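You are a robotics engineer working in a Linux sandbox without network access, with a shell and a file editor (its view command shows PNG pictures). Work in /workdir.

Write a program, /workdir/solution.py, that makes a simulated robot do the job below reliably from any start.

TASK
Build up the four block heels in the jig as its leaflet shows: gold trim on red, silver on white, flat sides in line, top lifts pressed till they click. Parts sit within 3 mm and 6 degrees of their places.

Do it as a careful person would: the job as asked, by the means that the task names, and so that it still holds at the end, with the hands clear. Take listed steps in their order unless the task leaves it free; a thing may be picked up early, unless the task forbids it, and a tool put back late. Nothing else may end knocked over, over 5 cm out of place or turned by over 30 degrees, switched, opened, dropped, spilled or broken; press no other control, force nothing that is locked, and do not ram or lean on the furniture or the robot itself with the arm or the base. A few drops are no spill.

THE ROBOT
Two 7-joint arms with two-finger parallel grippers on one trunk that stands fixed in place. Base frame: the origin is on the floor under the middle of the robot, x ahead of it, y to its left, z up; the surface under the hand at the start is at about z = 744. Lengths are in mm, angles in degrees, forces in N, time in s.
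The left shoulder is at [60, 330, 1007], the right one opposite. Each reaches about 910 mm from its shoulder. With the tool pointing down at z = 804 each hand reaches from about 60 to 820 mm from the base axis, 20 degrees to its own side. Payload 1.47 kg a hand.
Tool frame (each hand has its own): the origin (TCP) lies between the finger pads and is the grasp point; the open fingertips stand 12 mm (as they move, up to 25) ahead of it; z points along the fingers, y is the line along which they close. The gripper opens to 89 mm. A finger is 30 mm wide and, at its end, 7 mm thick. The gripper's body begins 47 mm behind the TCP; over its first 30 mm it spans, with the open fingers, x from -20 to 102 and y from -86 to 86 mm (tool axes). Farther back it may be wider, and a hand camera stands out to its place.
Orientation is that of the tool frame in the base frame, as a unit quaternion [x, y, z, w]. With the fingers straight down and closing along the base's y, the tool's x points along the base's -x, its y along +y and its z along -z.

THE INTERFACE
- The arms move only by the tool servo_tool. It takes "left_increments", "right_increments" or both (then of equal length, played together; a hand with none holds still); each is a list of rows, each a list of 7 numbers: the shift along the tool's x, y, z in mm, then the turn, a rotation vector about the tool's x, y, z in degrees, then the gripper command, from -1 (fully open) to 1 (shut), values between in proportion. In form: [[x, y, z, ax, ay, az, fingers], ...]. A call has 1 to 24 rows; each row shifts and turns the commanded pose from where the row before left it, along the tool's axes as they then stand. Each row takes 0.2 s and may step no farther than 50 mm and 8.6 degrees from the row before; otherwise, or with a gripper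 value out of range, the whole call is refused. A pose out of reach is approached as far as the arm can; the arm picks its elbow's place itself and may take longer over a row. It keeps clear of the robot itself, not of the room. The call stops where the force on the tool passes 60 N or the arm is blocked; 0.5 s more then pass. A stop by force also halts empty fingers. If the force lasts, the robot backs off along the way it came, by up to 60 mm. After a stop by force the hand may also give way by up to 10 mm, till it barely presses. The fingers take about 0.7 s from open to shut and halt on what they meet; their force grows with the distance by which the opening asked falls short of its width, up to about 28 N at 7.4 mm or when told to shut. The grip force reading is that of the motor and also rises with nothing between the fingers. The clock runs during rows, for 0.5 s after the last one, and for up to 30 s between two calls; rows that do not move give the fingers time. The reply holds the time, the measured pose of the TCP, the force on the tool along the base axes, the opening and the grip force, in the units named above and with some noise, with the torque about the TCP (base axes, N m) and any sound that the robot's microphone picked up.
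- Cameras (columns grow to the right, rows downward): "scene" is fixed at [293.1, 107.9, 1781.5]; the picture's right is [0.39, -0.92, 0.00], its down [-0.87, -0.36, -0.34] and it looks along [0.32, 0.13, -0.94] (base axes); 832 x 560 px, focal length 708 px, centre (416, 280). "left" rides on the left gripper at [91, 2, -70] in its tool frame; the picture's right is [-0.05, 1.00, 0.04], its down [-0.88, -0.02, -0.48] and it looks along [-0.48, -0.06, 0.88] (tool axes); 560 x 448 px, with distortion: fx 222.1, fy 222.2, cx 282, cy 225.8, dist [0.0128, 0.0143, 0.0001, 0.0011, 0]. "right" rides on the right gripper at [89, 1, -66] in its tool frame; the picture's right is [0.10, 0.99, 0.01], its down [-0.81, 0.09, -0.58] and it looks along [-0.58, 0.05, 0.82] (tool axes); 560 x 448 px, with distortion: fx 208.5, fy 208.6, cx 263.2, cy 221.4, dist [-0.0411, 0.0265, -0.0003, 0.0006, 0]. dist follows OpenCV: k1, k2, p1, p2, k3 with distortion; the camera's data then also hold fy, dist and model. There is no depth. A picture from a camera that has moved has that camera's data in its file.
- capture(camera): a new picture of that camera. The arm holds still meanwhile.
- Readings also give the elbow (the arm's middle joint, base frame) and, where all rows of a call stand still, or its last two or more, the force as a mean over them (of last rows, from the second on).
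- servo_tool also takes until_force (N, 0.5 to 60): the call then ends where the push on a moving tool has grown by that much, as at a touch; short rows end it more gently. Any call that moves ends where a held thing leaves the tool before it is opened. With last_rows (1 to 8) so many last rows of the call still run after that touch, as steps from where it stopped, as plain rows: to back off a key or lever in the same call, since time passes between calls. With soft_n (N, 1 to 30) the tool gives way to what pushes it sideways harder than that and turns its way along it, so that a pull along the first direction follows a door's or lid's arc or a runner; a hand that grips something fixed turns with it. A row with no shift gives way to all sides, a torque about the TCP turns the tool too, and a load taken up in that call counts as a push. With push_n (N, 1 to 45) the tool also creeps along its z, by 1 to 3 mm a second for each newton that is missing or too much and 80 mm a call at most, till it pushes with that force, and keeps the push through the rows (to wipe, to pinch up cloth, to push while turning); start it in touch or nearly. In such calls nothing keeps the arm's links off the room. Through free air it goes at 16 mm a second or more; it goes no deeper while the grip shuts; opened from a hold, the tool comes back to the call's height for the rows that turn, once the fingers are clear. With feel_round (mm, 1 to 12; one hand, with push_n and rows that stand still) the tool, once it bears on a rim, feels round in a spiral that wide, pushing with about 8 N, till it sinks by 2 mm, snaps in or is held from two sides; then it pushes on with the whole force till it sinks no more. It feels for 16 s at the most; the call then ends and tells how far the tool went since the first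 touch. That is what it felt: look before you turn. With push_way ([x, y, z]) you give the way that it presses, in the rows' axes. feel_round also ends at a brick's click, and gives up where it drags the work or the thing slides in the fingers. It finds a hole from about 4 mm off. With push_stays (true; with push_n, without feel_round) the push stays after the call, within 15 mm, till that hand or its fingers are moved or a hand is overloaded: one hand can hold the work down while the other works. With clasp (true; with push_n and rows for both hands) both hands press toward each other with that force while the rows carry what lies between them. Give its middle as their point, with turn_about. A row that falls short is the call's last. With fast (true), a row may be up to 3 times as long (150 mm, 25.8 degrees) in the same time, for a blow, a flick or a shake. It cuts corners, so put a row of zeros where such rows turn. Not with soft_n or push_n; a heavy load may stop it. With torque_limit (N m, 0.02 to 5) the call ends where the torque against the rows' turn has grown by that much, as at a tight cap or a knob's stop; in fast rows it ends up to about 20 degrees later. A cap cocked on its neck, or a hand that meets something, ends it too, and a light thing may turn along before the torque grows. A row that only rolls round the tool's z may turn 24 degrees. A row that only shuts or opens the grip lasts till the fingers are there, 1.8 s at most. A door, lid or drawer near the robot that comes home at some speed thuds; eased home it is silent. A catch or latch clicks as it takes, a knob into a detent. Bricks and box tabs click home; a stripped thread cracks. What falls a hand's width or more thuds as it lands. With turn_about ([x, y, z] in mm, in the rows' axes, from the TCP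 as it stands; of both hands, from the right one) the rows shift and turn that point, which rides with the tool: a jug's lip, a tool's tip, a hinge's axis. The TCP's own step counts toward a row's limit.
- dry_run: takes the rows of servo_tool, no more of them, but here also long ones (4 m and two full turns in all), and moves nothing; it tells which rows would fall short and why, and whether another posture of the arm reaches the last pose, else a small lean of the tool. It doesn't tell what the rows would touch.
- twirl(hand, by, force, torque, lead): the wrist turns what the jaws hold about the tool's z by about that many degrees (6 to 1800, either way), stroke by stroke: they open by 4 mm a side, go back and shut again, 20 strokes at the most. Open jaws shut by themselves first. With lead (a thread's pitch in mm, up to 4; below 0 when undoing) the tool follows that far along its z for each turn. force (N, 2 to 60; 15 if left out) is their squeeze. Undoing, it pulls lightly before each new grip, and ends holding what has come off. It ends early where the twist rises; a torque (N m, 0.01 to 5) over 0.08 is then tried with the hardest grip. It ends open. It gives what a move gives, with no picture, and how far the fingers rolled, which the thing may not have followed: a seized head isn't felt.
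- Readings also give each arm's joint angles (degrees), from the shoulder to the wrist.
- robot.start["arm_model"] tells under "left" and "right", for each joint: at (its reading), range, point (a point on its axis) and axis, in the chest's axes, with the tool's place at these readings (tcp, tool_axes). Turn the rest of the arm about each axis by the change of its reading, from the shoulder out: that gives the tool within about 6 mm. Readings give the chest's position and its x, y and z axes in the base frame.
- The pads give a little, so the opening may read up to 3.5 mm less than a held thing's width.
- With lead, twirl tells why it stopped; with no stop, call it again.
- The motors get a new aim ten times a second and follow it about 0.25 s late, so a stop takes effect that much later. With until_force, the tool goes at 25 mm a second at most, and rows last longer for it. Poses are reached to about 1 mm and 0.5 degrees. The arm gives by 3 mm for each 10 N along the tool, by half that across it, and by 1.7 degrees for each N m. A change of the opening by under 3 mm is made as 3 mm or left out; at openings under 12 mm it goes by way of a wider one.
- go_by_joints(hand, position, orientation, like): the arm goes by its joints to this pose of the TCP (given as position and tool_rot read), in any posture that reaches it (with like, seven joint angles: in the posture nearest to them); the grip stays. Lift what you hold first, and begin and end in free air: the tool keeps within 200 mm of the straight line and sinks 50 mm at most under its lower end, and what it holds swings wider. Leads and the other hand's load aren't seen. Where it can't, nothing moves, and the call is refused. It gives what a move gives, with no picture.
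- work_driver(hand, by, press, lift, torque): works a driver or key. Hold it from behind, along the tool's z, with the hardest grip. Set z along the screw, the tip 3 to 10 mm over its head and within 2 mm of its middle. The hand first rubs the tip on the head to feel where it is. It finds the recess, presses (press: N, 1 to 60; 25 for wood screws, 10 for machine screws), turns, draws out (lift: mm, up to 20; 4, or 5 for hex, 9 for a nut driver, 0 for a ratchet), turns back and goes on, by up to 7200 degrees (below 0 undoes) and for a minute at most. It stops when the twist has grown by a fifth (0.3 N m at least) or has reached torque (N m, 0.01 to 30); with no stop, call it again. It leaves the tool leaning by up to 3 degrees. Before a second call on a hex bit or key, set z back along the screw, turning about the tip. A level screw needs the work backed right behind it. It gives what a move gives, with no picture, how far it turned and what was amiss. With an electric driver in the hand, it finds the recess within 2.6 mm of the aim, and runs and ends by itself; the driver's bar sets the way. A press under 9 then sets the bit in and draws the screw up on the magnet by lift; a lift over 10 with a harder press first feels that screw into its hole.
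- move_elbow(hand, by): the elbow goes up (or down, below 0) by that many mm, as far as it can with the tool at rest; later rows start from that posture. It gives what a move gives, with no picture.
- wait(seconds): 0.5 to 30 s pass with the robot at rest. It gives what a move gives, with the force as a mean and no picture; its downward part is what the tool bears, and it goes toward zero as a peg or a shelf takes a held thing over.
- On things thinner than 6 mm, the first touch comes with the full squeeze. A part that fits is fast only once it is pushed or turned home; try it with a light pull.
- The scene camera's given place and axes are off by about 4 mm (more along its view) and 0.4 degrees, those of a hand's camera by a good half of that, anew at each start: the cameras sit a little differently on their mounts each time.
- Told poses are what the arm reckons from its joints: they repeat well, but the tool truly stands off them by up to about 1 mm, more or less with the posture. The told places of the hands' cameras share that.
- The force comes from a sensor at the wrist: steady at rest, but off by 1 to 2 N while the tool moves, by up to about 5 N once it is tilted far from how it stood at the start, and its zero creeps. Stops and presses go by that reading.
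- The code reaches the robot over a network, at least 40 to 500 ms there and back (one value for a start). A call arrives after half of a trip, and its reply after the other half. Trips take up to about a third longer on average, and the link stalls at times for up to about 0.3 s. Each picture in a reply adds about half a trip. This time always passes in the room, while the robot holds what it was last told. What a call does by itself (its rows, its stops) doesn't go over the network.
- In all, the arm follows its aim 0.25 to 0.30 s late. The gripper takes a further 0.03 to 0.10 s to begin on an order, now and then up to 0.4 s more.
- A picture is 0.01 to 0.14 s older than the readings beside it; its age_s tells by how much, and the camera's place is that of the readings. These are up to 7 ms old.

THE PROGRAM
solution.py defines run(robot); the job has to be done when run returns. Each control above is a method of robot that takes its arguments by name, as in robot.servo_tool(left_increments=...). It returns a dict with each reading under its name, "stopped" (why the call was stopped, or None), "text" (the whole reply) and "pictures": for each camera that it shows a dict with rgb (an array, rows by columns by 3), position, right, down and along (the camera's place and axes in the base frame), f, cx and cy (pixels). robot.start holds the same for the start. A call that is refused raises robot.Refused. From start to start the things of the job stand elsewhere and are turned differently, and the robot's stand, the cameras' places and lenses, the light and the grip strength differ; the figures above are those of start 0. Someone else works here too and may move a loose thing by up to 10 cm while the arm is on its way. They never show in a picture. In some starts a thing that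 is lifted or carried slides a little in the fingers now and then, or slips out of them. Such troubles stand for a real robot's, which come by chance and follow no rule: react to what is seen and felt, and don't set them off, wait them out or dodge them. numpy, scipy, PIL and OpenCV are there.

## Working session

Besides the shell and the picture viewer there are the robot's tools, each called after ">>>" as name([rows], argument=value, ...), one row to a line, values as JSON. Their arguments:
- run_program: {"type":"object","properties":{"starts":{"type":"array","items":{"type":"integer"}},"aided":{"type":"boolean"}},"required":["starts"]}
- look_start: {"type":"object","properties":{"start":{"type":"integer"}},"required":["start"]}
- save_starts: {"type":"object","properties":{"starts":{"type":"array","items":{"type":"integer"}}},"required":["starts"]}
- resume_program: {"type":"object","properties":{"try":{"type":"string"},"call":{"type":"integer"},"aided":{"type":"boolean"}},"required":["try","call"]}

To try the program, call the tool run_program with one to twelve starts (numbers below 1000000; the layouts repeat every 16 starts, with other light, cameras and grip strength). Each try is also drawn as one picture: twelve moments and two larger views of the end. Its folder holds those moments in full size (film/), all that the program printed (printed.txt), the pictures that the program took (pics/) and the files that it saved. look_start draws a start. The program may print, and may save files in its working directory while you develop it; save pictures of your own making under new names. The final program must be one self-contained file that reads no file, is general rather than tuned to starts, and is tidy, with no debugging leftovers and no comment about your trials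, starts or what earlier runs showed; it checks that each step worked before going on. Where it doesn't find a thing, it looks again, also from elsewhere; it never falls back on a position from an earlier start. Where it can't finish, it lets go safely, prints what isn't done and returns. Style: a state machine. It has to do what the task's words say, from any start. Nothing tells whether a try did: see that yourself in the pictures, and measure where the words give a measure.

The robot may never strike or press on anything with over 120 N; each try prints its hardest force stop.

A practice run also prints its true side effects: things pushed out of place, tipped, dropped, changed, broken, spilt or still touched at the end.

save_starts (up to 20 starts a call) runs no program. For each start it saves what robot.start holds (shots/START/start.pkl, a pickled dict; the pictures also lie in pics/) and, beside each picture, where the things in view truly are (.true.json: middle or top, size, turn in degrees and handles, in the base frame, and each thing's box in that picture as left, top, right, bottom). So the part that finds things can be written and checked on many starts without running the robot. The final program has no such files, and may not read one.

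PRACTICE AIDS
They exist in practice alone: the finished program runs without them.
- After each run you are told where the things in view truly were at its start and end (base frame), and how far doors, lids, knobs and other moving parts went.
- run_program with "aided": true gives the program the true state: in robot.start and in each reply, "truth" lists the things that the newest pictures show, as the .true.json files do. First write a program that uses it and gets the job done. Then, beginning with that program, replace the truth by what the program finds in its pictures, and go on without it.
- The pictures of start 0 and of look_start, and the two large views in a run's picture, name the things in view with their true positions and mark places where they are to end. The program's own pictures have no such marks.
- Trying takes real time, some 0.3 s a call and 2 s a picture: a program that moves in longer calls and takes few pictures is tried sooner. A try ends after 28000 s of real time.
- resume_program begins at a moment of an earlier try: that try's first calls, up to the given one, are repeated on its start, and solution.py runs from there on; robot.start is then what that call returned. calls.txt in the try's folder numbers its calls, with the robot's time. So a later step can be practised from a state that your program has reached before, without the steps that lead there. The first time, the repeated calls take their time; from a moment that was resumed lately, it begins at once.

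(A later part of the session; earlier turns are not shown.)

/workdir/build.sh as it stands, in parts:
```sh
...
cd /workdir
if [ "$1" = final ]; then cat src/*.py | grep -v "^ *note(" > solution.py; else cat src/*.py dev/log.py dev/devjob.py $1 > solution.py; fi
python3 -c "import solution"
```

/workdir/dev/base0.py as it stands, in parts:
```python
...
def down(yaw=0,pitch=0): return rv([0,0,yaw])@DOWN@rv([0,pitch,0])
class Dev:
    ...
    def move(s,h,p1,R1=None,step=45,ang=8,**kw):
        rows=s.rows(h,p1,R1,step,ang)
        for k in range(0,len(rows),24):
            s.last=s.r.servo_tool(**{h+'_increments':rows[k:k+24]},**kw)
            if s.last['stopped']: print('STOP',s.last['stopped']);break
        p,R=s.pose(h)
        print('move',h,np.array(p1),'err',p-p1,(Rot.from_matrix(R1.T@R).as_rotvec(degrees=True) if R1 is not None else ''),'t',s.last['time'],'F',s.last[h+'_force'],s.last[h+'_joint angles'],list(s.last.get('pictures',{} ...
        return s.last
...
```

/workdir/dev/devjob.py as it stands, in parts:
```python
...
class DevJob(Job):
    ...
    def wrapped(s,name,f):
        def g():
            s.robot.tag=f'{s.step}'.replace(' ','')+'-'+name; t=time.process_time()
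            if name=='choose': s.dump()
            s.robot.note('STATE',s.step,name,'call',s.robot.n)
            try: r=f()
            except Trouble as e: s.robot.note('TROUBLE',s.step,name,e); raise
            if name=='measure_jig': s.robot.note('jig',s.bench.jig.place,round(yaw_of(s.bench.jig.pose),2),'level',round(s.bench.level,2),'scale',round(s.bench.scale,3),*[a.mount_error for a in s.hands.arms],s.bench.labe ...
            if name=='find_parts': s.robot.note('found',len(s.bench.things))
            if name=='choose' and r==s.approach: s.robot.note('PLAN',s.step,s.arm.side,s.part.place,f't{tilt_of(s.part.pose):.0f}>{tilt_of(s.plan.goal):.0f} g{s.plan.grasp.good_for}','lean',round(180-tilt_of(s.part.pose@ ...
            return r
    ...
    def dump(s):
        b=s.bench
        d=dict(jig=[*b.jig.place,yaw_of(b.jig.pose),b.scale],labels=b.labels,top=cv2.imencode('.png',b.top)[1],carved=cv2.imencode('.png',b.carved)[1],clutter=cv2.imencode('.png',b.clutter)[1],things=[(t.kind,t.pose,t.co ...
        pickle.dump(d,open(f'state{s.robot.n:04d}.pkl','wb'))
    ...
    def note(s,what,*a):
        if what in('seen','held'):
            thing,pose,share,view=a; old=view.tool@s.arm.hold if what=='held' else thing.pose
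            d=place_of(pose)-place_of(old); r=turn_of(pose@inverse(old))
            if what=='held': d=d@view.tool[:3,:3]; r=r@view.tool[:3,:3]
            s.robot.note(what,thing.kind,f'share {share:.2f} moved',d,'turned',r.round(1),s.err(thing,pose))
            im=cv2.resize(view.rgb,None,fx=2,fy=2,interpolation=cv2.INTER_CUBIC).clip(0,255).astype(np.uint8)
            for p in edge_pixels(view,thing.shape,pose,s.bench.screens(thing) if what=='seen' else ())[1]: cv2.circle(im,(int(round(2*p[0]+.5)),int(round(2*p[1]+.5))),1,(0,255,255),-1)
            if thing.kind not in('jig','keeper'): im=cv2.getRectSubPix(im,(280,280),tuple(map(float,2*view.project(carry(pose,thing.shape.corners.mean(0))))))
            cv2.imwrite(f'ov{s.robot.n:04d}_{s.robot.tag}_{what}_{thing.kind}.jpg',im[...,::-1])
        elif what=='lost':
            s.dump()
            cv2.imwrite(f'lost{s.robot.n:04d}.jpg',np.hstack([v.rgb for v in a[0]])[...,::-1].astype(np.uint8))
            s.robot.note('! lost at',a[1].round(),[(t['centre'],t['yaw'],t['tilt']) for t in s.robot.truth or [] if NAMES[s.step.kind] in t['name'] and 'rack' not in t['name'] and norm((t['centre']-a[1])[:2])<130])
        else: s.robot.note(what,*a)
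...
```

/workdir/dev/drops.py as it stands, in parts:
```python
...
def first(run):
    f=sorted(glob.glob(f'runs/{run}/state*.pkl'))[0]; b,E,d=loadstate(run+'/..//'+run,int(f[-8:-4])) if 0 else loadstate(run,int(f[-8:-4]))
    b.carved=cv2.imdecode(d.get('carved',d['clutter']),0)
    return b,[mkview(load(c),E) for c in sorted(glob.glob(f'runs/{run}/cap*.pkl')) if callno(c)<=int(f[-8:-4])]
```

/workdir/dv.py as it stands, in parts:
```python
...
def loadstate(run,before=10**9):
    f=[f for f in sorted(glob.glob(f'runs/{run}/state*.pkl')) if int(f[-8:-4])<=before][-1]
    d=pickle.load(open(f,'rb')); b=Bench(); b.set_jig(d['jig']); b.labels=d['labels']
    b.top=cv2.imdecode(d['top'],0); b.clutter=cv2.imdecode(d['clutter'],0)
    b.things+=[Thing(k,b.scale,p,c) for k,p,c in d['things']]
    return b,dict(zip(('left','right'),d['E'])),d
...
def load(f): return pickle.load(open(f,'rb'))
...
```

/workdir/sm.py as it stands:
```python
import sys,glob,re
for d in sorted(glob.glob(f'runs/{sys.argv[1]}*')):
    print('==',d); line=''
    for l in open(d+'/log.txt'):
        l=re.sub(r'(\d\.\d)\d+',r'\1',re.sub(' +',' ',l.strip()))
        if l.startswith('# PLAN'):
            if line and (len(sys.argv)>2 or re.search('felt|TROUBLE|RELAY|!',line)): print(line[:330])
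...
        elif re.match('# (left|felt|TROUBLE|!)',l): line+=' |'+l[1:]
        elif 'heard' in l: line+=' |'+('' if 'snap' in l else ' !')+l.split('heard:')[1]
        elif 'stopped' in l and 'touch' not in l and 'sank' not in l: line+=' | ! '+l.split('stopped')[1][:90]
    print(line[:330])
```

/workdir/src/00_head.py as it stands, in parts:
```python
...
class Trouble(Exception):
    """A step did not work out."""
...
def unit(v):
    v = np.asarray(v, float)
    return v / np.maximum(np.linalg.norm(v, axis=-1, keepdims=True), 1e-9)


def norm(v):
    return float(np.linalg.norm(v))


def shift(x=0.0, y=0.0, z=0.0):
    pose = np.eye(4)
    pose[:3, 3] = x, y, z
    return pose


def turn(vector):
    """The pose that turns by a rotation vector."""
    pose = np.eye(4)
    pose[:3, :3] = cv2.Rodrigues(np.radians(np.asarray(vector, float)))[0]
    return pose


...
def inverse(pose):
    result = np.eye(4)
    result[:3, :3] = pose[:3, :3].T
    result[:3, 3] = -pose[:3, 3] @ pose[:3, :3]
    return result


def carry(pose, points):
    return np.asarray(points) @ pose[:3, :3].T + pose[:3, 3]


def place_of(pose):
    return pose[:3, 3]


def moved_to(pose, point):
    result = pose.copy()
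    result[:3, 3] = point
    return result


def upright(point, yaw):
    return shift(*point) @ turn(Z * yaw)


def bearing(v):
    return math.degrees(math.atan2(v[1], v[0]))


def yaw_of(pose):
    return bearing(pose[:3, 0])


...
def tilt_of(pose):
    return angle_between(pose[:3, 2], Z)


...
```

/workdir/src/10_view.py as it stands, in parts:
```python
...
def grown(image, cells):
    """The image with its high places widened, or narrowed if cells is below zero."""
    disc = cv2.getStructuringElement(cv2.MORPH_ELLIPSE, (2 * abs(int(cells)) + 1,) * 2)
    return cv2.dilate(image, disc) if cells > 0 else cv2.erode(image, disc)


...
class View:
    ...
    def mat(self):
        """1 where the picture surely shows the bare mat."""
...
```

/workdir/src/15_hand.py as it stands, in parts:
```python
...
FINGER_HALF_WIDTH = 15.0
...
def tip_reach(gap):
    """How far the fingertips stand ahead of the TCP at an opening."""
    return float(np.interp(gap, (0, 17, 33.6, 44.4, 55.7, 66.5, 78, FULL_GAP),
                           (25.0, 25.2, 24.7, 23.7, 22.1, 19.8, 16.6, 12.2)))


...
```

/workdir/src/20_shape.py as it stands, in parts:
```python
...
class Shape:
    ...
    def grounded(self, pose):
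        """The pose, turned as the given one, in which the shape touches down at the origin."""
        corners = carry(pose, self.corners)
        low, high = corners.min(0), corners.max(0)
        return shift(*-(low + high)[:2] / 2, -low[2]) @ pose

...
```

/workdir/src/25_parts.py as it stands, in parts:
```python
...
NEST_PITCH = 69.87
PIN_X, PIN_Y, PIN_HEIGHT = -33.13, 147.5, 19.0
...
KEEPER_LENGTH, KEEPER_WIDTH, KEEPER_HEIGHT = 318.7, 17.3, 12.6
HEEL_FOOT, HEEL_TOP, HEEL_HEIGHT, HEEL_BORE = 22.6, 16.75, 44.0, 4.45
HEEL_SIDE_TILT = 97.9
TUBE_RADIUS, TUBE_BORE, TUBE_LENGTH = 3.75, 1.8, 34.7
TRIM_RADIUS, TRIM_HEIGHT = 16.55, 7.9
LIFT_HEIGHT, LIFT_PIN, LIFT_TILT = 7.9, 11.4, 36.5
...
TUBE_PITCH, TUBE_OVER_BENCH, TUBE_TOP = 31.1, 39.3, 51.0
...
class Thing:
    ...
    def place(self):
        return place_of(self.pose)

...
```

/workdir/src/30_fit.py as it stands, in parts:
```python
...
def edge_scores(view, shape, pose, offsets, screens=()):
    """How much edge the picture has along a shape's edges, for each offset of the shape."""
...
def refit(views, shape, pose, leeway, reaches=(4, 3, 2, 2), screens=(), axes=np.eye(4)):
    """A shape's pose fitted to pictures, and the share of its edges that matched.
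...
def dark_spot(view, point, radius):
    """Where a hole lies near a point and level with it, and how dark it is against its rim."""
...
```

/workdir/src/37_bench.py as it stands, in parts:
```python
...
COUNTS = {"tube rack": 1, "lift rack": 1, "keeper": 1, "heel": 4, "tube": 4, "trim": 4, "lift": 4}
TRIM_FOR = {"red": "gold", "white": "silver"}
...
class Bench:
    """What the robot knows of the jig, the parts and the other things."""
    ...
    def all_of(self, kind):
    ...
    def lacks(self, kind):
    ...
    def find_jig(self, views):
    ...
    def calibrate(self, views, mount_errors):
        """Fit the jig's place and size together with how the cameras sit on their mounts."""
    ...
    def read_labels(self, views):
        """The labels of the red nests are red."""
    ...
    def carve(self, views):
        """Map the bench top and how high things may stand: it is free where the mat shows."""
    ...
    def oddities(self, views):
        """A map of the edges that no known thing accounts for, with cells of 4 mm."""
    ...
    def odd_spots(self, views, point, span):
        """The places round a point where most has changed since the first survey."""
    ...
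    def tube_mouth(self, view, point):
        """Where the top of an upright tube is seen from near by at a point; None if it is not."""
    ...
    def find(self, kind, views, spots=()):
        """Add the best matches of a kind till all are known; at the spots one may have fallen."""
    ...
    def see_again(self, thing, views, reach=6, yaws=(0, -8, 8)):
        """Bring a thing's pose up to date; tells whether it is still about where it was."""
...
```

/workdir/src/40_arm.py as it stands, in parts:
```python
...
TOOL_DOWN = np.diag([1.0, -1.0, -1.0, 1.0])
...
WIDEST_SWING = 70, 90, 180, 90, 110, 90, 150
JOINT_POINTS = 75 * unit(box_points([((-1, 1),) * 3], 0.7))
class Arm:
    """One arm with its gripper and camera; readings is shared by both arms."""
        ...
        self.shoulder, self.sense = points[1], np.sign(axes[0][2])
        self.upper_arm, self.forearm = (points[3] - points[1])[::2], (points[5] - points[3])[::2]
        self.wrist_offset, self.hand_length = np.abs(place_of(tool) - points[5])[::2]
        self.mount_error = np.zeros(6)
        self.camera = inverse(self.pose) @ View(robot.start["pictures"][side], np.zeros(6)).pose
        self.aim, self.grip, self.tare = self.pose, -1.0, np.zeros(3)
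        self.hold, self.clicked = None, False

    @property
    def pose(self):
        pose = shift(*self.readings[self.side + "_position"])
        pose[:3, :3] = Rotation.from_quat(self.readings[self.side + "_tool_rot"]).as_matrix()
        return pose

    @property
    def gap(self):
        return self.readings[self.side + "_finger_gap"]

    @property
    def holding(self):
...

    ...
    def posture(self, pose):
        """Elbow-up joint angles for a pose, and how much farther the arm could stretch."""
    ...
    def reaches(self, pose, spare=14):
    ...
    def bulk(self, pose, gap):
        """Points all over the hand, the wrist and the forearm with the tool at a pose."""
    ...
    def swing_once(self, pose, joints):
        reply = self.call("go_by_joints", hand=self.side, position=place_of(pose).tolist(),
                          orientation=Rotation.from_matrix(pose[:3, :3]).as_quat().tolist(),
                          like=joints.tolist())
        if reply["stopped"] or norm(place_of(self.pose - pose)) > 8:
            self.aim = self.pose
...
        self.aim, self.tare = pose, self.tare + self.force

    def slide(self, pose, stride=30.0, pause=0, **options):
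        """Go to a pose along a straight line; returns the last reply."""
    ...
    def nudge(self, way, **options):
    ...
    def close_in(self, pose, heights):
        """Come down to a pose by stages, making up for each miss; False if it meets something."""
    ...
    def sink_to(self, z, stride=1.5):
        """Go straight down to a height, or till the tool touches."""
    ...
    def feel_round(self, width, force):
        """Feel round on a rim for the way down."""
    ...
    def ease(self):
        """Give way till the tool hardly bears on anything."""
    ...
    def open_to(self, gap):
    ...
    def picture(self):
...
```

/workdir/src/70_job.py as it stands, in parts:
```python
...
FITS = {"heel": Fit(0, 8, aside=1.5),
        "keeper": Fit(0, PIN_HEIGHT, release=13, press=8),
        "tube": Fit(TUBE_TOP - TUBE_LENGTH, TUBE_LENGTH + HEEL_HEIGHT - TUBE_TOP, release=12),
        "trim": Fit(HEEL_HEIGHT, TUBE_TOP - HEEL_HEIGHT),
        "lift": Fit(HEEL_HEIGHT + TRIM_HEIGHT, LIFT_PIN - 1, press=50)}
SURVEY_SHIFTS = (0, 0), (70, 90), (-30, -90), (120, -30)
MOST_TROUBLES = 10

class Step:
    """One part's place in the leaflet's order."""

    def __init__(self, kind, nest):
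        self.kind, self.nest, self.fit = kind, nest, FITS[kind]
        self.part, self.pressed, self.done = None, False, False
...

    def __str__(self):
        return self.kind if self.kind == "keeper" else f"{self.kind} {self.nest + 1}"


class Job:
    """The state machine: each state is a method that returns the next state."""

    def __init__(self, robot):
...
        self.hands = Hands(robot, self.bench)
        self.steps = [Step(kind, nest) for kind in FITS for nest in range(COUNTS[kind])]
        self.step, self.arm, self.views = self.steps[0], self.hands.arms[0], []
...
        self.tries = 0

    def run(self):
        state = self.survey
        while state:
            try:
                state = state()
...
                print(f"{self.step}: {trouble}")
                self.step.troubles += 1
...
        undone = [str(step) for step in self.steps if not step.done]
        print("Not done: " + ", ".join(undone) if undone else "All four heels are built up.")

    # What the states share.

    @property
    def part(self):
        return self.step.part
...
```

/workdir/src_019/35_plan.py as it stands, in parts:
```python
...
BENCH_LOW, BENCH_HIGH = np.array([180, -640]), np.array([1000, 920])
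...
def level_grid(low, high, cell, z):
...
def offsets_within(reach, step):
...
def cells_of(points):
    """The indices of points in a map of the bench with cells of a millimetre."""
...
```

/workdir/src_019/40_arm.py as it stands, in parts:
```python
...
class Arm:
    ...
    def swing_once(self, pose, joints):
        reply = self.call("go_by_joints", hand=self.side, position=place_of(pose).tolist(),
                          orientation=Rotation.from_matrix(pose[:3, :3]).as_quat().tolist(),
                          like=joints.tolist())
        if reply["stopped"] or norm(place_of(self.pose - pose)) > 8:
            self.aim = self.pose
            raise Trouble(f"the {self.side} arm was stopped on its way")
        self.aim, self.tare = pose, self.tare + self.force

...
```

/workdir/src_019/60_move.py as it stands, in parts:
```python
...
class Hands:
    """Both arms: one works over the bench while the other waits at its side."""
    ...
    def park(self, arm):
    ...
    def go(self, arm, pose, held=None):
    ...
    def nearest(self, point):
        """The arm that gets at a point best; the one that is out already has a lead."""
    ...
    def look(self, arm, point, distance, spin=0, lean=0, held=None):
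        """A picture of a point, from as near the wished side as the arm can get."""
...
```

```bash
cd /workdir && cat > src/50_grasp.py <<'EOF'


# ---------------------------------------------------------- choosing grasps

CARRYING, TIPPING, SEATING = range(3)
LEANS = (0, 8, -8, 16, -16, 25, -25, LIFT_TILT, -LIFT_TILT)
CORNER_HOLDS = ((0, 0), (0, 11), (0, -11), (15, -6.5), (-15, 6.5), (30, -2), (-30, 2),
                (45, 0), (55, -1), (62, -1))
GRIP_POINTS = {"heel": [(-2, 0, 24)], "keeper": [(0, y, 12) for y in (0, 105, -105)],
               "tube": [(0, 0, TUBE_LENGTH - 6)], "trim": [(0, 0, 4)], "lift": [(0, 0, 4)]}
RELAY_COST, DEAD_END_COST = 6, 40


@dataclasses.dataclass
class Grasp:
    """The tool's pose in a part's frame, the part's width there, and what the hold is good for."""

    tool: np.ndarray
    width: float
    opening: float
    cost: float
    good_for: int = SEATING
    on_floor: bool = False


@dataclasses.dataclass
class Plan:
    """An arm takes a part so and brings it to a goal, which is its seat if the plan is final."""

    arm: Arm
    grasp: Grasp
    goal: np.ndarray
    final: bool


def pinch(point, yaw, lean, width, inset=7.0):
    """The tool's pose with the edge of its fingertips through a point.

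    When the tool leans, the point lies inset from the fingertips' lower corner.
    """
    aside = np.sign(lean) * (FINGER_HALF_WIDTH - inset)
    return upright(point, yaw) @ turn(-Y * lean) @ shift(aside, 0, tip_reach(width)) @ TOOL_DOWN


def usual_grasps(kind, scale):
    """The ways of holding a part from its upper side."""
    if kind == "tube":
        width, top = 2 * TUBE_RADIUS * scale, TUBE_LENGTH * scale
        return [Grasp(pinch(Z * (top - 13 + abs(lean) / 9), yaw, lean, width, 13), width, 21,
                      abs(lean) / 20) for yaw in range(0, 360, 20) for lean in LEANS[:8]]
    if kind == "keeper":
        width = KEEPER_WIDTH * scale
        return [Grasp(shift(0, gap * NEST_PITCH * scale, 5 + abs(roll) / 6) @ turn(Y * roll)
                      @ pinch((0, 0, 0), yaw, 0, width), width, width + spare,
                      1.5 * abs(gap) + abs(roll) / 4 + 4 / spare, CARRYING if roll else SEATING)
                for yaw, gap, roll, spare in itertools.product(
                    (90, -90), (0, 1, -1), (0, 6, -6, 12, -12, 18, -18), (12, 6))]
    width = 2 * scale * {"heel": 19.0, "trim": TRIM_RADIUS, "lift": 16.2}[kind]
    grasps = []
    for yaw, lean, spare in itertools.product((0, 90, 180, 270), LEANS, (14, 7)):
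        height = {"heel": 26 * scale, "trim": 1.8 + abs(lean) / 8.5, "lift": 1.8}[kind]
        if kind != "trim" or height < 5:
            grasps.append(Grasp(pinch(Z * height, yaw, lean, width), width, width + spare,
                                abs(lean) / (10 if kind == "trim" else 25) + 4 / spare))
        if kind == "lift":
            grasps.append(Grasp(pinch(Z * 4.5, yaw, lean, width, 3), width, width + spare,
                                abs(lean) / 25 + 4 / spare + 2))
    return grasps


def makeshift_grasps(part, scale):
    """The ways of taking a part as it lies, mostly between the fingertips' corners."""
    axes, corners = part.pose[:3, :3], carry(part.pose, part.shape.bodies[0])
    heading = bearing(axes[:, 2]) if 15 < tilt_of(part.pose) < 165 else yaw_of(part.pose)
    grasps = []
    for point, yaw in itertools.product(GRIP_POINTS[part.kind], range(0, 360, 30)):
        frame = upright(carry(part.pose, scale * np.array(point)), heading + yaw)
        local = carry(inverse(frame), corners)
        low, width = local.min(0), np.ptp(local[:, 1])
        closing = np.abs(frame[:3, 1] @ axes)[:2]
        square = norm(closing) if part.kind == "tube" else closing.max()
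        skew = math.degrees(math.acos(min(square, 1)))
        for (lean, aside), spare in itertools.product(CORNER_HOLDS, (14, 7) if width < 70 else ()):
            tips = aside, low[1] + width / 2, max(low[2] + 1.2, -8)
            good_for = CARRYING if skew > 12 else SEATING if (
                part.kind == "tube" and lean > 50) else TIPPING
            grasps.append(Grasp(inverse(part.pose) @ frame @ pinch(tips, 0, lean, width, 0),
                                width, width + spare,
                                3 + skew / 10 + abs(lean) / 25 + abs(aside) / 8 + 4 / spare,
                                good_for, on_floor=low[2] > -6))
    return grasps


def strain(arm, tool, gaps, relief, least=1):
    """How awkward a pose of the tool is; infinite where it is out of reach or has no room."""
    if not (arm.reaches(tool) and arm.reaches(shift(z=60) @ tool, 8)):
        return math.inf
    room = min(relief.room(arm.bulk(tool, gap)) for gap in gaps)
    if room < least:
        return math.inf
    joints, stretch = arm.posture(tool)
    return (4 / max(room, 0.5) + (180 - tilt_of(tool)) / 40 + (joints[6] / 170) ** 2
            + 12 / stretch)


class Planner:
    """Finds the next move of one part: into its seat, or to where it is easier to take.

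    A toppled part is tipped up by a quarter turn at a time; only a tube needs no tipping.
    """

    def __init__(self, bench, arms, part, seat):
        self.bench, self.arms, self.part, self.seat = bench, arms, part, seat
        self.relief = bench.relief(without=part)
        self.toppled = tilt_of(part.pose) > 60 and part.kind != "tube"

    def lying_cost(self, arm, grasp, pose, least=1):
        return grasp.cost + strain(arm, pose @ grasp.tool, (grasp.opening, grasp.width),
                                   self.relief, least)

    def seating(self, arm, grasp):
        """The cost and the pose of the easiest way round in which the part can be seated."""
        step = {"tube": 30, "keeper": 180}.get(self.part.kind, 360)
        above = shift(z={"keeper": 45, "tube": 15, "lift": 8}.get(self.part.kind, 1))
        seats = [self.seat @ turn(Z * yaw) for yaw in range(0, 360, step)]
        costs = [1.5 * strain(arm, above @ seat @ grasp.tool, [grasp.width + 8], self.relief)
                 if grasp.good_for == SEATING else math.inf for seat in seats]
        return min(costs), seats[np.argmin(costs)]

    def tipping(self, arm, grasp):
        """The cost and the pose of the easiest place at which the part can be set down tipped."""
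        least, best = math.inf, None
        for cost, pose in self.tipped_stopovers if grasp.good_for >= TIPPING else ():
            if cost + 1 > least or arm.bulk(pose @ grasp.tool, grasp.width)[:, 2].min() < self.bench.level:
                break
            cost += strain(arm, pose @ grasp.tool, [grasp.opening], self.relief, 3)
            if cost < least:
                least, best = cost, pose
        return least, best

    @functools.cached_property
    def tipped_stopovers(self):
        """Where the part could rest a quarter turn nearer to upright; nowhere if it lies askew."""
        kind, pose, tilt = self.part.kind, self.part.pose, tilt_of(self.part.pose)
        if tilt > 170:
            return self.stopovers(turn(-Y * (HEEL_SIDE_TILT if kind == "heel" else 87)))[:600]
        if abs(tilt - 94) < 14:
            hinge = unit(np.cross(pose[:3, 2], Z))
            return self.stopovers(turn(hinge * (tilt - LIFT_TILT * (kind == "lift"))) @ pose)[:600]
        return []

    def stopovers(self, attitude):
        """The costs and the poses in which the part could lie so on the mat, the handiest first."""
        if self.part.kind == "lift" and tilt_of(attitude) < 15:
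            attitude = turn(-Y * LIFT_TILT)
        rest = self.part.shape.grounded(attitude)
        spots = level_grid(BENCH_LOW, BENCH_HIGH, 15, self.bench.level).reshape(-1, 3)
        spots = spots[grown(self.bench.top, -60)[cells_of(spots)] > 0]
        detours = (np.linalg.norm(spots - self.part.place, axis=1) / 250
                   + np.linalg.norm(spots - place_of(self.seat), axis=1) / 170)
        outline = carry(rest, self.part.shape.edges[::3, 0]) * [1, 1, 0] + 3 * Z
        found = []
        for yaw in range(0, 360, 10 if self.part.kind == "keeper" else 30):
            rooms = self.relief.room(spots[:, None] + carry(turn(Z * yaw), outline))
            found += [(detour + 30 / room, spot, yaw)
                      for spot, detour, room in zip(spots, detours, rooms) if room >= 12]
        found.sort(key=lambda item: item[0])
        return [(cost, upright(spot, yaw) @ rest) for cost, spot, yaw in found[:400] + found[400::7]]

    def resting_place(self, arm, grasp):
        """Where the arm can lay the part down as it holds it."""
        poses = (pose for _, pose in self.stopovers(self.part.pose)
                 if math.isfinite(self.lying_cost(arm, grasp, pose, 5)))
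        return next(poses, self.part.pose)

    def best(self):
        """The cheapest plan, if there is any."""
        part, scale = self.part, self.bench.scale
        holds = list(itertools.product(
            self.arms, usual_grasps(part.kind, scale) + makeshift_grasps(part, scale)))
        picks = np.array([self.lying_cost(*hold, part.pose) for hold in holds])
        ending = self.tipping if self.toppled else self.seating
        endings, goals = zip(*(ending(*hold) for hold in holds))
        k = np.argmin(picks + endings)
        least, plan = picks[k] + endings[k], Plan(*holds[k], goals[k], not self.toppled)

        stopovers = self.stopovers(part.pose)[:1500]
        seconds = sorted((ending + grasp.cost, k)
                         for k, (ending, (arm, grasp)) in enumerate(zip(endings, holds))
                         for _, pose in stopovers[:1] if math.isfinite(ending)
                         and arm.bulk(pose @ grasp.tool, grasp.width)[:, 2].min() > self.bench.level)
        for cost, pose in stopovers:
            if cost + RELAY_COST + picks.min() + min(*endings, DEAD_END_COST) >= least:
                break
            onward = min([DEAD_END_COST] + [self.lying_cost(*holds[k], pose, 3) + endings[k]
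                                            for _, k in seconds[:8]])
            for k in np.argsort(picks)[:4]:
                total = cost + picks[k] + self.lying_cost(*holds[k], pose) + onward
                if total < least:
                    least, plan = total, Plan(*holds[k], pose, False)
        note("cost", round(least, 1))
        return plan if math.isfinite(least) else None

    def shove(self):
        """An arm and the poses of its shut fingers that swing an end of the keeper off the jig."""
        pose, half = self.part.pose, KEEPER_LENGTH / 2 * self.bench.scale
        side = np.sign((self.part.place - self.bench.jig.place) @ pose[:3, 0])
        least, best = math.inf, None
        for arm, end, yaw, push in itertools.product(self.arms, (1, -1), (0, 180), (32, 24, 16)):
            stops = [pose @ pinch((side * out, end * (half + off), 3), yaw, 0, 0)
                     for out, off in ((9, 13), (9, 4), (9 + push, 4 - push))]
            swung = (pose @ shift(y=-end * (half + push + 3))
                     @ turn(-Z * side * end * math.degrees(push / half / 2)) @ shift(0, end * half, 3))
            cost = sum(strain(arm, stop, [0], self.relief) for stop in stops) + 100 / push
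            if cost < least and self.relief.room(carry(swung, self.part.shape.edges[:, 0])) >= 0:
                least, best = cost, (arm, stops)
        return best
EOF
python3 - <<'EOF'
p='src/70_job.py'; s=open(p).read()
s=s[:s.index('class Step:')]+'''class Step:
    """One part's place in the leaflet's order."""

    def __init__(self, kind, nest):
        self.kind, self.nest, self.fit = kind, nest, FITS[kind]
        self.part, self.pressed, self.done = None, False, False
        self.troubles = self.moves = self.straightenings = 0
        self.survey_shifts = itertools.cycle(SURVEY_SHIFTS)

    def __str__(self):
        return self.kind if self.kind == "keeper" else f"{self.kind} {self.nest + 1}"


class Job:
    """The state machine: each state is a method that returns the next state."""

    def __init__(self, robot):
        self.robot, self.bench = robot, Bench()
        self.hands = Hands(robot, self.bench)
        self.steps = [Step(kind, nest) for kind in FITS for nest in range(COUNTS[kind])]
        self.step, self.arm, self.views = self.steps[0], self.hands.arms[0], []
        self.plan = self.origin = self.lost_at = None
        self.tries = 0

    def run(self):
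        state = self.survey
        while state:
            try:
                state = state()
            except (Trouble, self.robot.Refused) as trouble:
                print(f"{self.step}: {trouble}")
                self.step.troubles += 1
                state = self.recover if self.step.troubles < MOST_TROUBLES + 2 else self.finish
        undone = [str(step) for step in self.steps if not step.done]
        print("Not done: " + ", ".join(undone) if undone else "All four heels are built up.")

    # What the states share.

    @property
    def part(self):
        return self.step.part

    def seat(self):
        bench = self.bench
        if self.step.kind == "keeper":
            return bench.jig.pose @ shift(PIN_X * bench.scale)
        return bench.nest(self.step.nest) @ shift(z=self.step.fit.seat * bench.scale)

    def planner(self):
        return Planner(self.bench, self.hands.arms, self.part, self.seat())

    def loose_parts(self):
        """The known parts that would do for this step, the one at hand first."""
        label = self.bench.labels[self.step.nest]
        colour = {"heel": label, "trim": TRIM_FOR[label]}.get(self.step.kind)
        built_in = [step.part for step in self.steps if step.done]
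        parts = [part for part in self.bench.all_of(self.step.kind)
                 if part.colour == colour and part not in built_in]
        return sorted(parts, key=lambda part: (part is not self.part, -part.place[1]))

    def see_held(self, view, carried):
        """Bring the part's pose in the fingers up to date; on its way it may have slid down."""
        arm, part = self.arm, self.part
        pose = view.tool @ arm.hold
        if carried and part.kind != "tube":
            slid = [shift(z=-depth) @ pose for depth in np.arange(0, 14, 0.5)]
            scores = [edge_scores(view, part.shape, lower, offsets_within(0.5, 0.5)).max()
                      + 0.1 * (lower is slid[0]) for lower in slid]
            pose = slid[np.argmax(scores)]
        leeway = 1.5, 1, 0.3 if carried else 0.03, 0.5, 3, 0.01 if part.kind == "tube" else 4
        axes = turn(Z * bearing(np.cross(view.tool[:3, 1], Z)))
        pose, share = refit([view], part.shape, pose, leeway, axes=axes)
        note("held", part, pose, share, view)
        if share > 0.45:
            part.pose, arm.hold = pose, inverse(view.tool) @ pose
        return share > 0.45 or part.kind == "tube"

    def inspect(self, point):
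        """Look at a spot from three sides for the part that is missing."""
        bench, kind, arm = self.bench, self.step.kind, self.hands.nearest(point)
        point, distance = np.append(point[:2], bench.level), {"tube": 110, "keeper": 190}.get(kind, 150)
        views = [self.hands.look(arm, point, distance, spin) for spin in (-100, 0, 100)]
        note("lost", views, point)
        bench.find(kind, views, bench.odd_spots(views, point, 80))
        if not bench.lacks(kind):
            self.step.part = bench.all_of(kind)[-1]

    # The states.

    def survey(self):
        """Look over the bench and find the jig."""
        self.views = self.hands.survey(next(self.step.survey_shifts))
        self.bench.find_jig(self.views)
        self.bench.calibrate(self.views, [arm.mount_error for arm in self.hands.arms])
        self.bench.carve(self.views)
        return self.measure_jig

    def measure_jig(self):
        """Look at the jig closely with both hands, and read its labels."""
        bench = self.bench
        for arm in reversed(self.hands.arms):
            point = min((place_of(bench.nest(k)) for k in (0.5, 2.5)),
                        key=lambda point: norm(point - arm.shoulder))
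            self.views += [self.hands.look(arm, point, 125, spin, lean)
                           for spin, lean in ((-100, 0), (0, 30), (0, 0), (100, 0))]
        bench.calibrate(self.views, [arm.mount_error for arm in self.hands.arms])
        bench.read_labels(self.views)
        return self.find_parts

    def find_parts(self):
        """Find the racks and the parts in the pictures taken so far."""
        bench = self.bench
        bench.carve(self.views)
        for kind in COUNTS:
            bench.find(kind, self.views)
        bench.usual_oddities = bench.oddities(self.views)
        self.views, self.lost_at = [], bench.jig.place
        return self.choose

    def choose(self):
        """Take up the leaflet's next step, and plan its part's next move."""
        waiting = [step for step in self.steps if not step.done]
        if not waiting or max(waiting[0].troubles, waiting[0].moves / 2) >= MOST_TROUBLES:
            return self.finish
        self.step, self.plan = waiting[0], None
        self.step.moves += 1
        if not self.loose_parts():
            return self.sweep
        for part in self.loose_parts():
            self.step.part = part
            self.plan = self.planner().best()
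            if self.plan:
                self.arm = self.plan.arm
                return self.approach
        if self.step.kind == "keeper":
            return self.shove
        raise Trouble("no hand can get at the part")

    def shove(self):
        """Swing the keeper off the jig's edge, so that a finger fits between them."""
        way = self.planner().shove()
        if not way:
            raise Trouble("no hand can get at the part")
        self.arm, (start, *stops) = way
        self.hands.go(self.arm, shift(z=60) @ start)
        self.arm.open_to(0)
        if not (self.bench.see_again(self.part, [self.arm.picture()], 2, [0])
                and self.arm.close_in(start, (20, 0))):
            raise Trouble("the part is not where it was")
        for stop in stops:
            self.arm.slide(stop, 3, until_force=8)
        self.arm.nudge(3 * unit(place_of(start - stops[0])))
        self.arm.nudge(Z * 60, stride=10)
        return self.search

    def approach(self):
        """Bring the open fingers round the part, looking at it on the way."""
        arm, part, grasp = self.arm, self.part, self.plan.grasp
        if part.kind == "keeper" and not self.bench.see_again(
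                part, [self.hands.look(arm, part.place, 160)]):
            raise Trouble("the part is not where it was")
        self.hands.go(arm, shift(z=60) @ part.pose @ grasp.tool)
        arm.open_to(grasp.opening)
        for heights in ([28], [14, 5, 0]):
            if not self.bench.see_again(part, [arm.picture()]):
                raise Trouble("the part is not where it was")
            tool = part.pose @ grasp.tool
            if not arm.close_in(tool, heights) and place_of(arm.pose - tool)[2] > 2.5:
                raise Trouble("the fingers met something")
        if grasp.on_floor:
            arm.sink_to(tool[2, 3] - 6, 1)
            arm.nudge(Z * (0.6 + tip_reach(grasp.width) - tip_reach(grasp.opening)))
        return self.grip

    def grip(self):
        """Shut the fingers, see how the part sits in them, and lift it."""
        arm, part, grasp = self.arm, self.part, self.plan.grasp
        arm.open_to(0)
        least = LEAST_HOLD if grasp.good_for < SEATING else max(grasp.width - 4.5, LEAST_HOLD)
        if not least < arm.gap < grasp.opening - 2:
            arm.open_to(grasp.opening)
            raise Trouble("the fingers did not get the part")
        self.origin, self.tries = part.pose, 0
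        arm.hold = inverse(arm.pose) @ part.pose
        arm.hold[1, 3] = inverse(grasp.tool)[1, 3]
        self.see_held(arm.picture(), carried=False)
        if arm.nudge(Z * 60, stride=8)["stopped"] or not arm.holding:
            raise Trouble("the part did not come along")
        return self.carry_over if self.plan.final else self.put_down

    def put_down(self):
        """Set the part down on the mat."""
        arm, part, plan = self.arm, self.part, self.plan
        tool = plan.goal @ plan.grasp.tool
        self.hands.go(arm, shift(z=45) @ tool, part)
        arm.sink_to(tool[2, 3] - 6, 3)
        arm.open_to(plan.grasp.opening)
        part.pose, arm.hold = plan.goal, None
        arm.nudge(Z * 60, stride=12)
        return self.choose if self.bench.see_again(part, [arm.picture()]) else self.search

    def carry_over(self):
        """Bring the part over its seat, and see both of them in one picture."""
        arm, part, plan, bench = self.arm, self.part, self.plan, self.bench
        self.tries += 1
        over = self.step.fit.mouth + (50 if part.kind in ("heel", "keeper") else 30)
        self.hands.go(arm, shift(z=over) @ plan.goal @ inverse(arm.hold), part)
        if part.kind in ("heel", "keeper", "tube"):
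            arm.nudge(-Z * 12)
        view = arm.picture()
        if not arm.holding or not self.see_held(view, carried=True):
            raise Trouble("the part has slipped")
        if part.kind in ("heel", "keeper"):
            bench.see_again(bench.jig, [view], 3, [0])
        seat, nest = self.seat(), bench.nest(self.step.nest)
        if part.kind == "tube":
            seat[:2, 3] = dark_spot(view, carry(nest, Z * HEEL_HEIGHT * bench.scale),
                                    HEEL_BORE * bench.scale)[0][:2]
        elif part.kind in ("trim", "lift"):
            mouth = bench.tube_mouth(view, carry(nest, Z * TUBE_TOP * bench.scale))
            seat[:2, 3] = seat[:2, 3] if mouth is None else mouth[:2]
        note("spot", place_of(seat - self.seat())[:2])
        plan.goal = seat @ turn(Z * 30 * round((yaw_of(plan.goal) - yaw_of(seat)) / 30))
        return self.insert

    def insert(self):
        """Lower the part into its seat, feeling round for the way in where it meets a rim."""
        arm, goal, fit, scale = self.arm, self.plan.goal, self.step.fit, self.bench.scale
        tool = goal @ inverse(arm.hold)
        lowest = tool[2, 3] + (fit.release * scale or -3)
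        entered = tool[2, 3] + scale * (0.6 * fit.release + 0.4 * fit.mouth)
        arm.clicked = False
        entry = shift(*-fit.aside * goal[:3, 0]) @ tool
        if arm.close_in(entry, fit.mouth * scale + np.array([9, 6, 3])):
            arm.slide(moved_to(entry, (*entry[:2, 3], lowest)), 1.5, until_force=4)
        note("left", arm.pose[2, 3] - tool[2, 3])
        if arm.pose[2, 3] > entered and arm.holding:
            arm.feel_round(1 + 2 * self.tries, 6)
            arm.sink_to(lowest)
            note("felt", place_of(arm.pose - tool))
        if arm.pose[2, 3] > entered or norm(place_of(arm.pose - tool)[:2]) > 7 or not arm.holding:
            raise Trouble("it did not go in")
        if fit.aside:
            arm.slide(moved_to(tool, (*tool[:2, 3], arm.pose[2, 3] + 0.3)), 0.7, until_force=3)
        return self.release

    def release(self):
        """Let the seated part go without a jerk, and rise."""
        arm, part = self.arm, self.part
        arm.ease()
        arm.open_to(self.plan.grasp.width + 8)
        part.pose, arm.hold = self.plan.goal, None
        arm.nudge(Z * (50 if part.kind in ("heel", "keeper") else 35), stride=10)
        return self.check

    def check(self):
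        """See that the part sits in its place, with its flat side in line."""
        step, part, bench = self.step, self.part, self.bench
        views, expected = [self.arm.picture()], part.pose
        if not bench.see_again(part, views, 2) or norm(place_of(part.pose - expected)) > 2:
            part.pose = expected
            views += [self.hands.look(self.arm, part.place, 90, spin) for spin in (-70, 70)]
            if not bench.see_again(part, views, 3, range(0, 360, 8)) and not step.pressed:
                raise Trouble("it is not in its place")
        error = inverse(self.seat()) @ part.pose
        off, turned = norm(place_of(error)[:2]), abs(yaw_of(error))
        note("error", place_of(error), turned)
        limit = {"heel": 3.5, "trim": 3, "lift": 4.5 if step.pressed else 2.5}.get(part.kind, 180)
        if (turned > limit or part.kind == "heel" and off > 1.8) and step.straightenings < 4:
            return self.straighten
        if step.fit.press and not step.pressed:
            return self.press
        step.done = True
        return self.choose

    def straighten(self):
        """Take hold of the seated part again and turn it in line."""
        arm, part, plan = self.plan.arm, self.part, self.plan
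        note("! straighten")
        self.arm = arm
        self.step.straightenings += 1
        tool = part.pose @ plan.grasp.tool
        self.hands.go(arm, shift(z=35) @ tool)
        arm.open_to(plan.grasp.width + 8)
        if not arm.close_in(tool, (10, 4, 0.5)):
            raise Trouble("the fingers met something")
        arm.open_to(0)
        plan.goal = self.seat() if part.kind == "heel" else moved_to(self.seat(), part.place)
        arm.slide(plan.goal @ inverse(part.pose) @ arm.aim, 1, until_force=5)
        return self.release

    def press(self):
        """Press the keeper down on its pins, or a top lift in till it clicks."""
        part, bench = self.part, self.bench
        if part.kind == "keeper":
            top, yaws = self.seat() @ shift(-6, 0, KEEPER_HEIGHT * bench.scale), (90, -90)
        else:
            top, yaws = part.pose @ shift(z=LIFT_HEIGHT * bench.scale), range(0, 360, 30)
        relief = bench.relief(without=part)
        ways = [(arm, top @ pinch((0, 0, 0), yaw, 0, 0)) for arm in self.hands.arms for yaw in yaws]
        arm, tool = min(ways, key=lambda way: strain(*way, [0], relief, 0)
                        + 2 * (way[0] is not self.arm))
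        arm.clicked, self.arm = self.arm.clicked, arm
        self.hands.go(arm, shift(z=45) @ tool)
        arm.open_to(0)
        arm.sink_to(tool[2, 3] - 5, 3)
        if abs(place_of(arm.pose - tool)[2]) < 4.5:
            arm.press(10 if arm.clicked else self.step.fit.press)
        left = place_of(arm.pose - tool)[2]
        note("left", left)
        arm.nudge(Z * 45)
        arm.open_to(50)
        self.step.pressed = arm.clicked if part.kind == "lift" else abs(left) < 2.5
        if not self.step.pressed:
            raise Trouble("it does not go home")
        return self.check

    def recover(self):
        """Back off after a trouble, and decide how to go on."""
        arm, part, plan = self.arm, self.part, self.plan
        if not self.bench.labels:
            return self.survey if self.step.troubles < len(SURVEY_SHIFTS) else self.finish
        arm.ease()
        carried = arm.hold is not None
        if carried:
            part.pose = arm.pose @ arm.hold
        if arm.pose[2, 3] < self.bench.level + 130:
            arm.nudge(Z * 45, stride=5)
        if arm.holding and plan.final and self.tries < 3:
            return self.carry_over
        if arm.holding:
            part.pose, plan.final = self.origin, False
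            plan.goal = self.planner().resting_place(arm, plan.grasp)
            return self.put_down
        arm.hold = None
        if carried and plan.final and norm(place_of(part.pose - plan.goal)[:2]) < 8:
            part.pose = plan.goal
            arm.open_to(50)
            return self.check
        return self.search if self.step.troubles < MOST_TROUBLES else self.finish

    def search(self):
        """Look for the step's part round where it was last."""
        if self.part:
            self.bench.things.remove(self.part)
            self.lost_at, self.step.part = self.part.place, None
            self.inspect(self.lost_at)
        return self.choose if self.part else self.sweep

    def sweep(self):
        """Look for a missing part over the whole bench, and closely where something is odd."""
        bench, kind = self.bench, self.step.kind
        views = self.hands.survey(next(self.step.survey_shifts))
        bench.find("tube rack", views)
        bench.find(kind, views)
        for spot in bench.odd_spots(views, self.lost_at, 400):
            if bench.lacks(kind):
                with contextlib.suppress(Trouble):
                    self.inspect(spot)
        if not self.loose_parts():
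            raise Trouble("the part is not in sight")
        return self.choose

    def finish(self):
        """Let go of whatever is still held, and bring the hands clear."""
        if self.arm.holding:
            self.arm.sink_to(self.bench.level, 5)
            self.arm.open_to(self.plan.grasp.opening)
            self.arm.nudge(Z * 60, stride=12)
        for arm in self.hands.arms:
            with contextlib.suppress(Trouble):
                self.hands.park(arm)


def run(robot):
    Job(robot).run()
'''
open(p,'w').write(s)
p='src/40_arm.py'; s=open(p).read()
s=s.replace('''    @property
    def force(self):''','''    @property
    def holding(self):
        return self.hold is not None and self.gap > LEAST_HOLD

    @property
    def force(self):''').replace("WIDEST_SWING = ","LEAST_HOLD = 4.0\nWIDEST_SWING = ")
s=s.replace('''            raise Trouble(f"the {self.side} arm was stopped on its way")''','''            raise Trouble(f"the {self.side} arm was stopped on its way: {reply['stopped']}")''')
open(p,'w').write(s)
p='dev/devjob.py'; s=open(p).read()
s=s.replace("s.grasp","s.plan.grasp").replace("s.goal","s.plan.goal").replace("s.final","s.plan.final")
s=s.replace("s.part.place,'lean'","s.part.place,f't{tilt_of(s.part.pose):.0f}>{tilt_of(s.plan.goal):.0f} g{s.plan.grasp.good_for}','lean'")
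s=s.replace("s.part.place.round(),[","a[1].round(),[").replace("NAMES[s.part.kind]","NAMES[s.step.kind]").replace("t['centre']-s.part.place","t['centre']-a[1]").replace("        elif what=='lost':\n","        elif what=='lost':\n            s.dump()\n")
open(p,'w').write(s)
EOF
sed -i "s/line=re.sub(r'\\\\\[.\*?\\\\\] lean','ln',l\[7:\],count=1)/line=re.sub(r'\\\\[.*?\\\\] ','',l[7:],count=1).replace('lean','ln')/" sm.py; grep -n "line=re.sub" sm.py; ./build.sh
cat > dev/plantest2.py <<'EOF'
import dv
from dv import *
class R: pass
def arms(run):
    r=R(); r.start=load(f'runs/{run}/start.pkl'); return [Arm(r,s,dict(r.start)) for s in('left','right')]
dv.note=lambda *a: print('   ',*a,end=' ')
def play(b,A,part,seat,name):
    print(name,part.place.round())
    for k in range(6):
        t=time.time(); P=Planner(b,A,part,seat); p=P.best()
        if not p:
            sh=P.shove() if part.kind=='keeper' else None
            print('  NONE',sh and (sh[0].side,[place_of(x).round() for x in sh[1]])); return
        print(p.arm.side,f'g{p.grasp.good_for} c{p.grasp.cost:.1f} t{tilt_of(part.pose):.0f}>{tilt_of(p.goal):.0f} lean {180-tilt_of(part.pose@p.grasp.tool):.0f} {180-tilt_of(p.goal@p.grasp.tool):.0f}',place_of(p.goal).round(),f'{time.time()-t:.1f}s')
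        if p.final: return
        part.pose=p.goal
def seat(b,kind,n): return b.jig.pose@shift(PIN_X*b.scale) if kind=='keeper' else b.nest(n)@shift(z=FITS[kind].seat*b.scale)
if __name__=='__main__':
  for run,kind,n,xy in (('019_start9','lift',3,(751,-316)),('019_start10','trim',1,(871,319)),('019_start14','trim',1,(794,516)),('019_start15','lift',2,(893,-186)),('018_start4','keeper',0,(700,0))):
    b,E,d=loadstate(run); A=arms(run); part=min(b.all_of(kind),key=lambda t:norm(t.place[:2]-xy)); play(b,A,part,seat(b,kind,n),run+kind)
  rng=np.random.default_rng(0); run='018_start11'; A=arms(run)
  for kind,call,tilt,spin in (('lift',400,180,0),('lift',400,180,0),('tube',170,90,0),('tube',170,90,0),('heel',60,97.9,180),('heel',60,97.9,90),('heel',60,180,0),('trim',290,90,180)):
    b,E,d=loadstate(run,call); part=b.all_of(kind)[-1]
    part.pose=upright((*rng.uniform((400,260),(450,330)),b.level),rng.uniform(90,270))@part.shape.grounded(turn(Y*tilt)@turn(Z*spin)); play(b,A,part,seat(b,kind,3),kind)
EOF
timeout 560 python3 -m dev.plantest2
```

```text
8:            line=re.sub(r'\[.*?\] ','',l[7:],count=1).replace('lean','ln').replace(' final','')
019_start9lift [ 750. -315.  756.]
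    cost 17.1 right g1 c4.9 t36>36 lean 0 0 [ 647. -239.  756.] 11.6s
    cost 2.2 right g2 c0.3 t36>0 lean 36 0 [ 572. -105.  810.] 1.3s
019_start10trim [871. 318. 742.]
    cost 24.1 left g0 c7.7 t0>0 lean 30 30 [692. 320. 741.] 15.2s
    cost 1.2 left g2 c0.3 t0>0 lean 0 0 [584. 129. 796.] 1.0s
019_start14trim [794. 516. 748.]
    cost 22.4 left g0 c7.7 t0>0 lean 15 15 [660. 378. 748.] 20.7s
    cost 1.6 left g2 c0.3 t0>0 lean 0 0 [568. 212. 804.] 1.0s
019_start15lift [ 894. -187.  751.]
    cost inf   NONE None
018_start4keeper [653.  -1. 737.]
    cost inf   NONE ('right', [array([ 662., -190.,  766.]), array([ 662., -181.,  766.]), array([ 694., -149.,  765.])])
lift [432. 279. 753.]
    cost 13.2 left g1 c5.9 t180>87 lean 62 31 [450. 259. 762.] 1.9s
    cost 9.1 left g1 c4.7 t87>36 lean 0 50 [449. 258. 756.] 26.2s
    cost 2.8 left g2 c0.3 t36>0 lean 36 0 [575. 258. 810.] 1.4s
lift [401. 317. 753.]
    cost 23.8 left g1 c4.7 t180>180 lean 0 0 [420. 263. 753.] 11.9s
    cost 11.5 left g1 c5.9 t180>87 lean 62 31 [435. 259. 762.] 2.0s
    cost 9.1 left g1 c4.7 t87>36 lean 0 50 [449. 258. 756.] 26.1s
    cost 2.8 left g2 c0.3 t36>0 lean 36 0 [575. 258. 810.] 1.4s
tube [448. 313. 749.]
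    cost 12.3 right g2 c6.2 t90>0 lean 62 28 [575. 258. 774.] 3.4s
tube [447. 299. 749.]
    cost inf   NONE None
heel [459. 277. 768.]
    cost 15.6 left g1 c5.9 t98>0 lean 62 36 [456. 262. 745.] 14.3s
    cost 0.8 left g2 c0.3 t0>0 lean 0 0 [575. 258. 757.] 1.5s
heel [430. 323. 768.]
    cost 11.9 right g1 c5.9 t98>0 lean 62 36 [389. 261. 745.] 10.4s
    cost 1.0 left g2 c0.3 t0>0 lean 0 0 [575. 258. 757.] 1.5s
heel [415. 289. 790.]
    cost 11.1 left g1 c5.6 t180>98 lean 55 27 [401. 256. 768.] 2.1s
    cost 20.8 left g1 c3.3 t98>98 lean 0 0 [394. 259. 768.] 20.4s
    cost 11.6 right g1 c5.9 t98>0 lean 62 36 [390. 260. 745.] 10.8s
    cost 0.8 left g2 c0.3 t0>0 lean 0 0 [575. 258. 757.] 1.5s
trim [410. 309. 762.]
    cost 49.1 left g1 c3.3 t90>90 lean 0 0 [469. 260. 762.] 11.0s
    cost 48.7 left g1 c3.3 t90>90 lean 0 0 [469. 260. 762.] 11.8s
    cost 48.7 left g1 c3.3 t90>90 lean 0 0 [469. 260. 762.] 11.9s
    cost 48.7 left g1 c3.3 t90>90 lean 0 0 [469. 260. 762.] 11.9s
    cost 48.7 left g1 c3.3 t90>90 lean 0 0 [469. 260. 762.] 11.8s
    cost 48.7 left g1 c3.3 t90>90 lean 0 0 [469. 260. 762.] 11.9s
```

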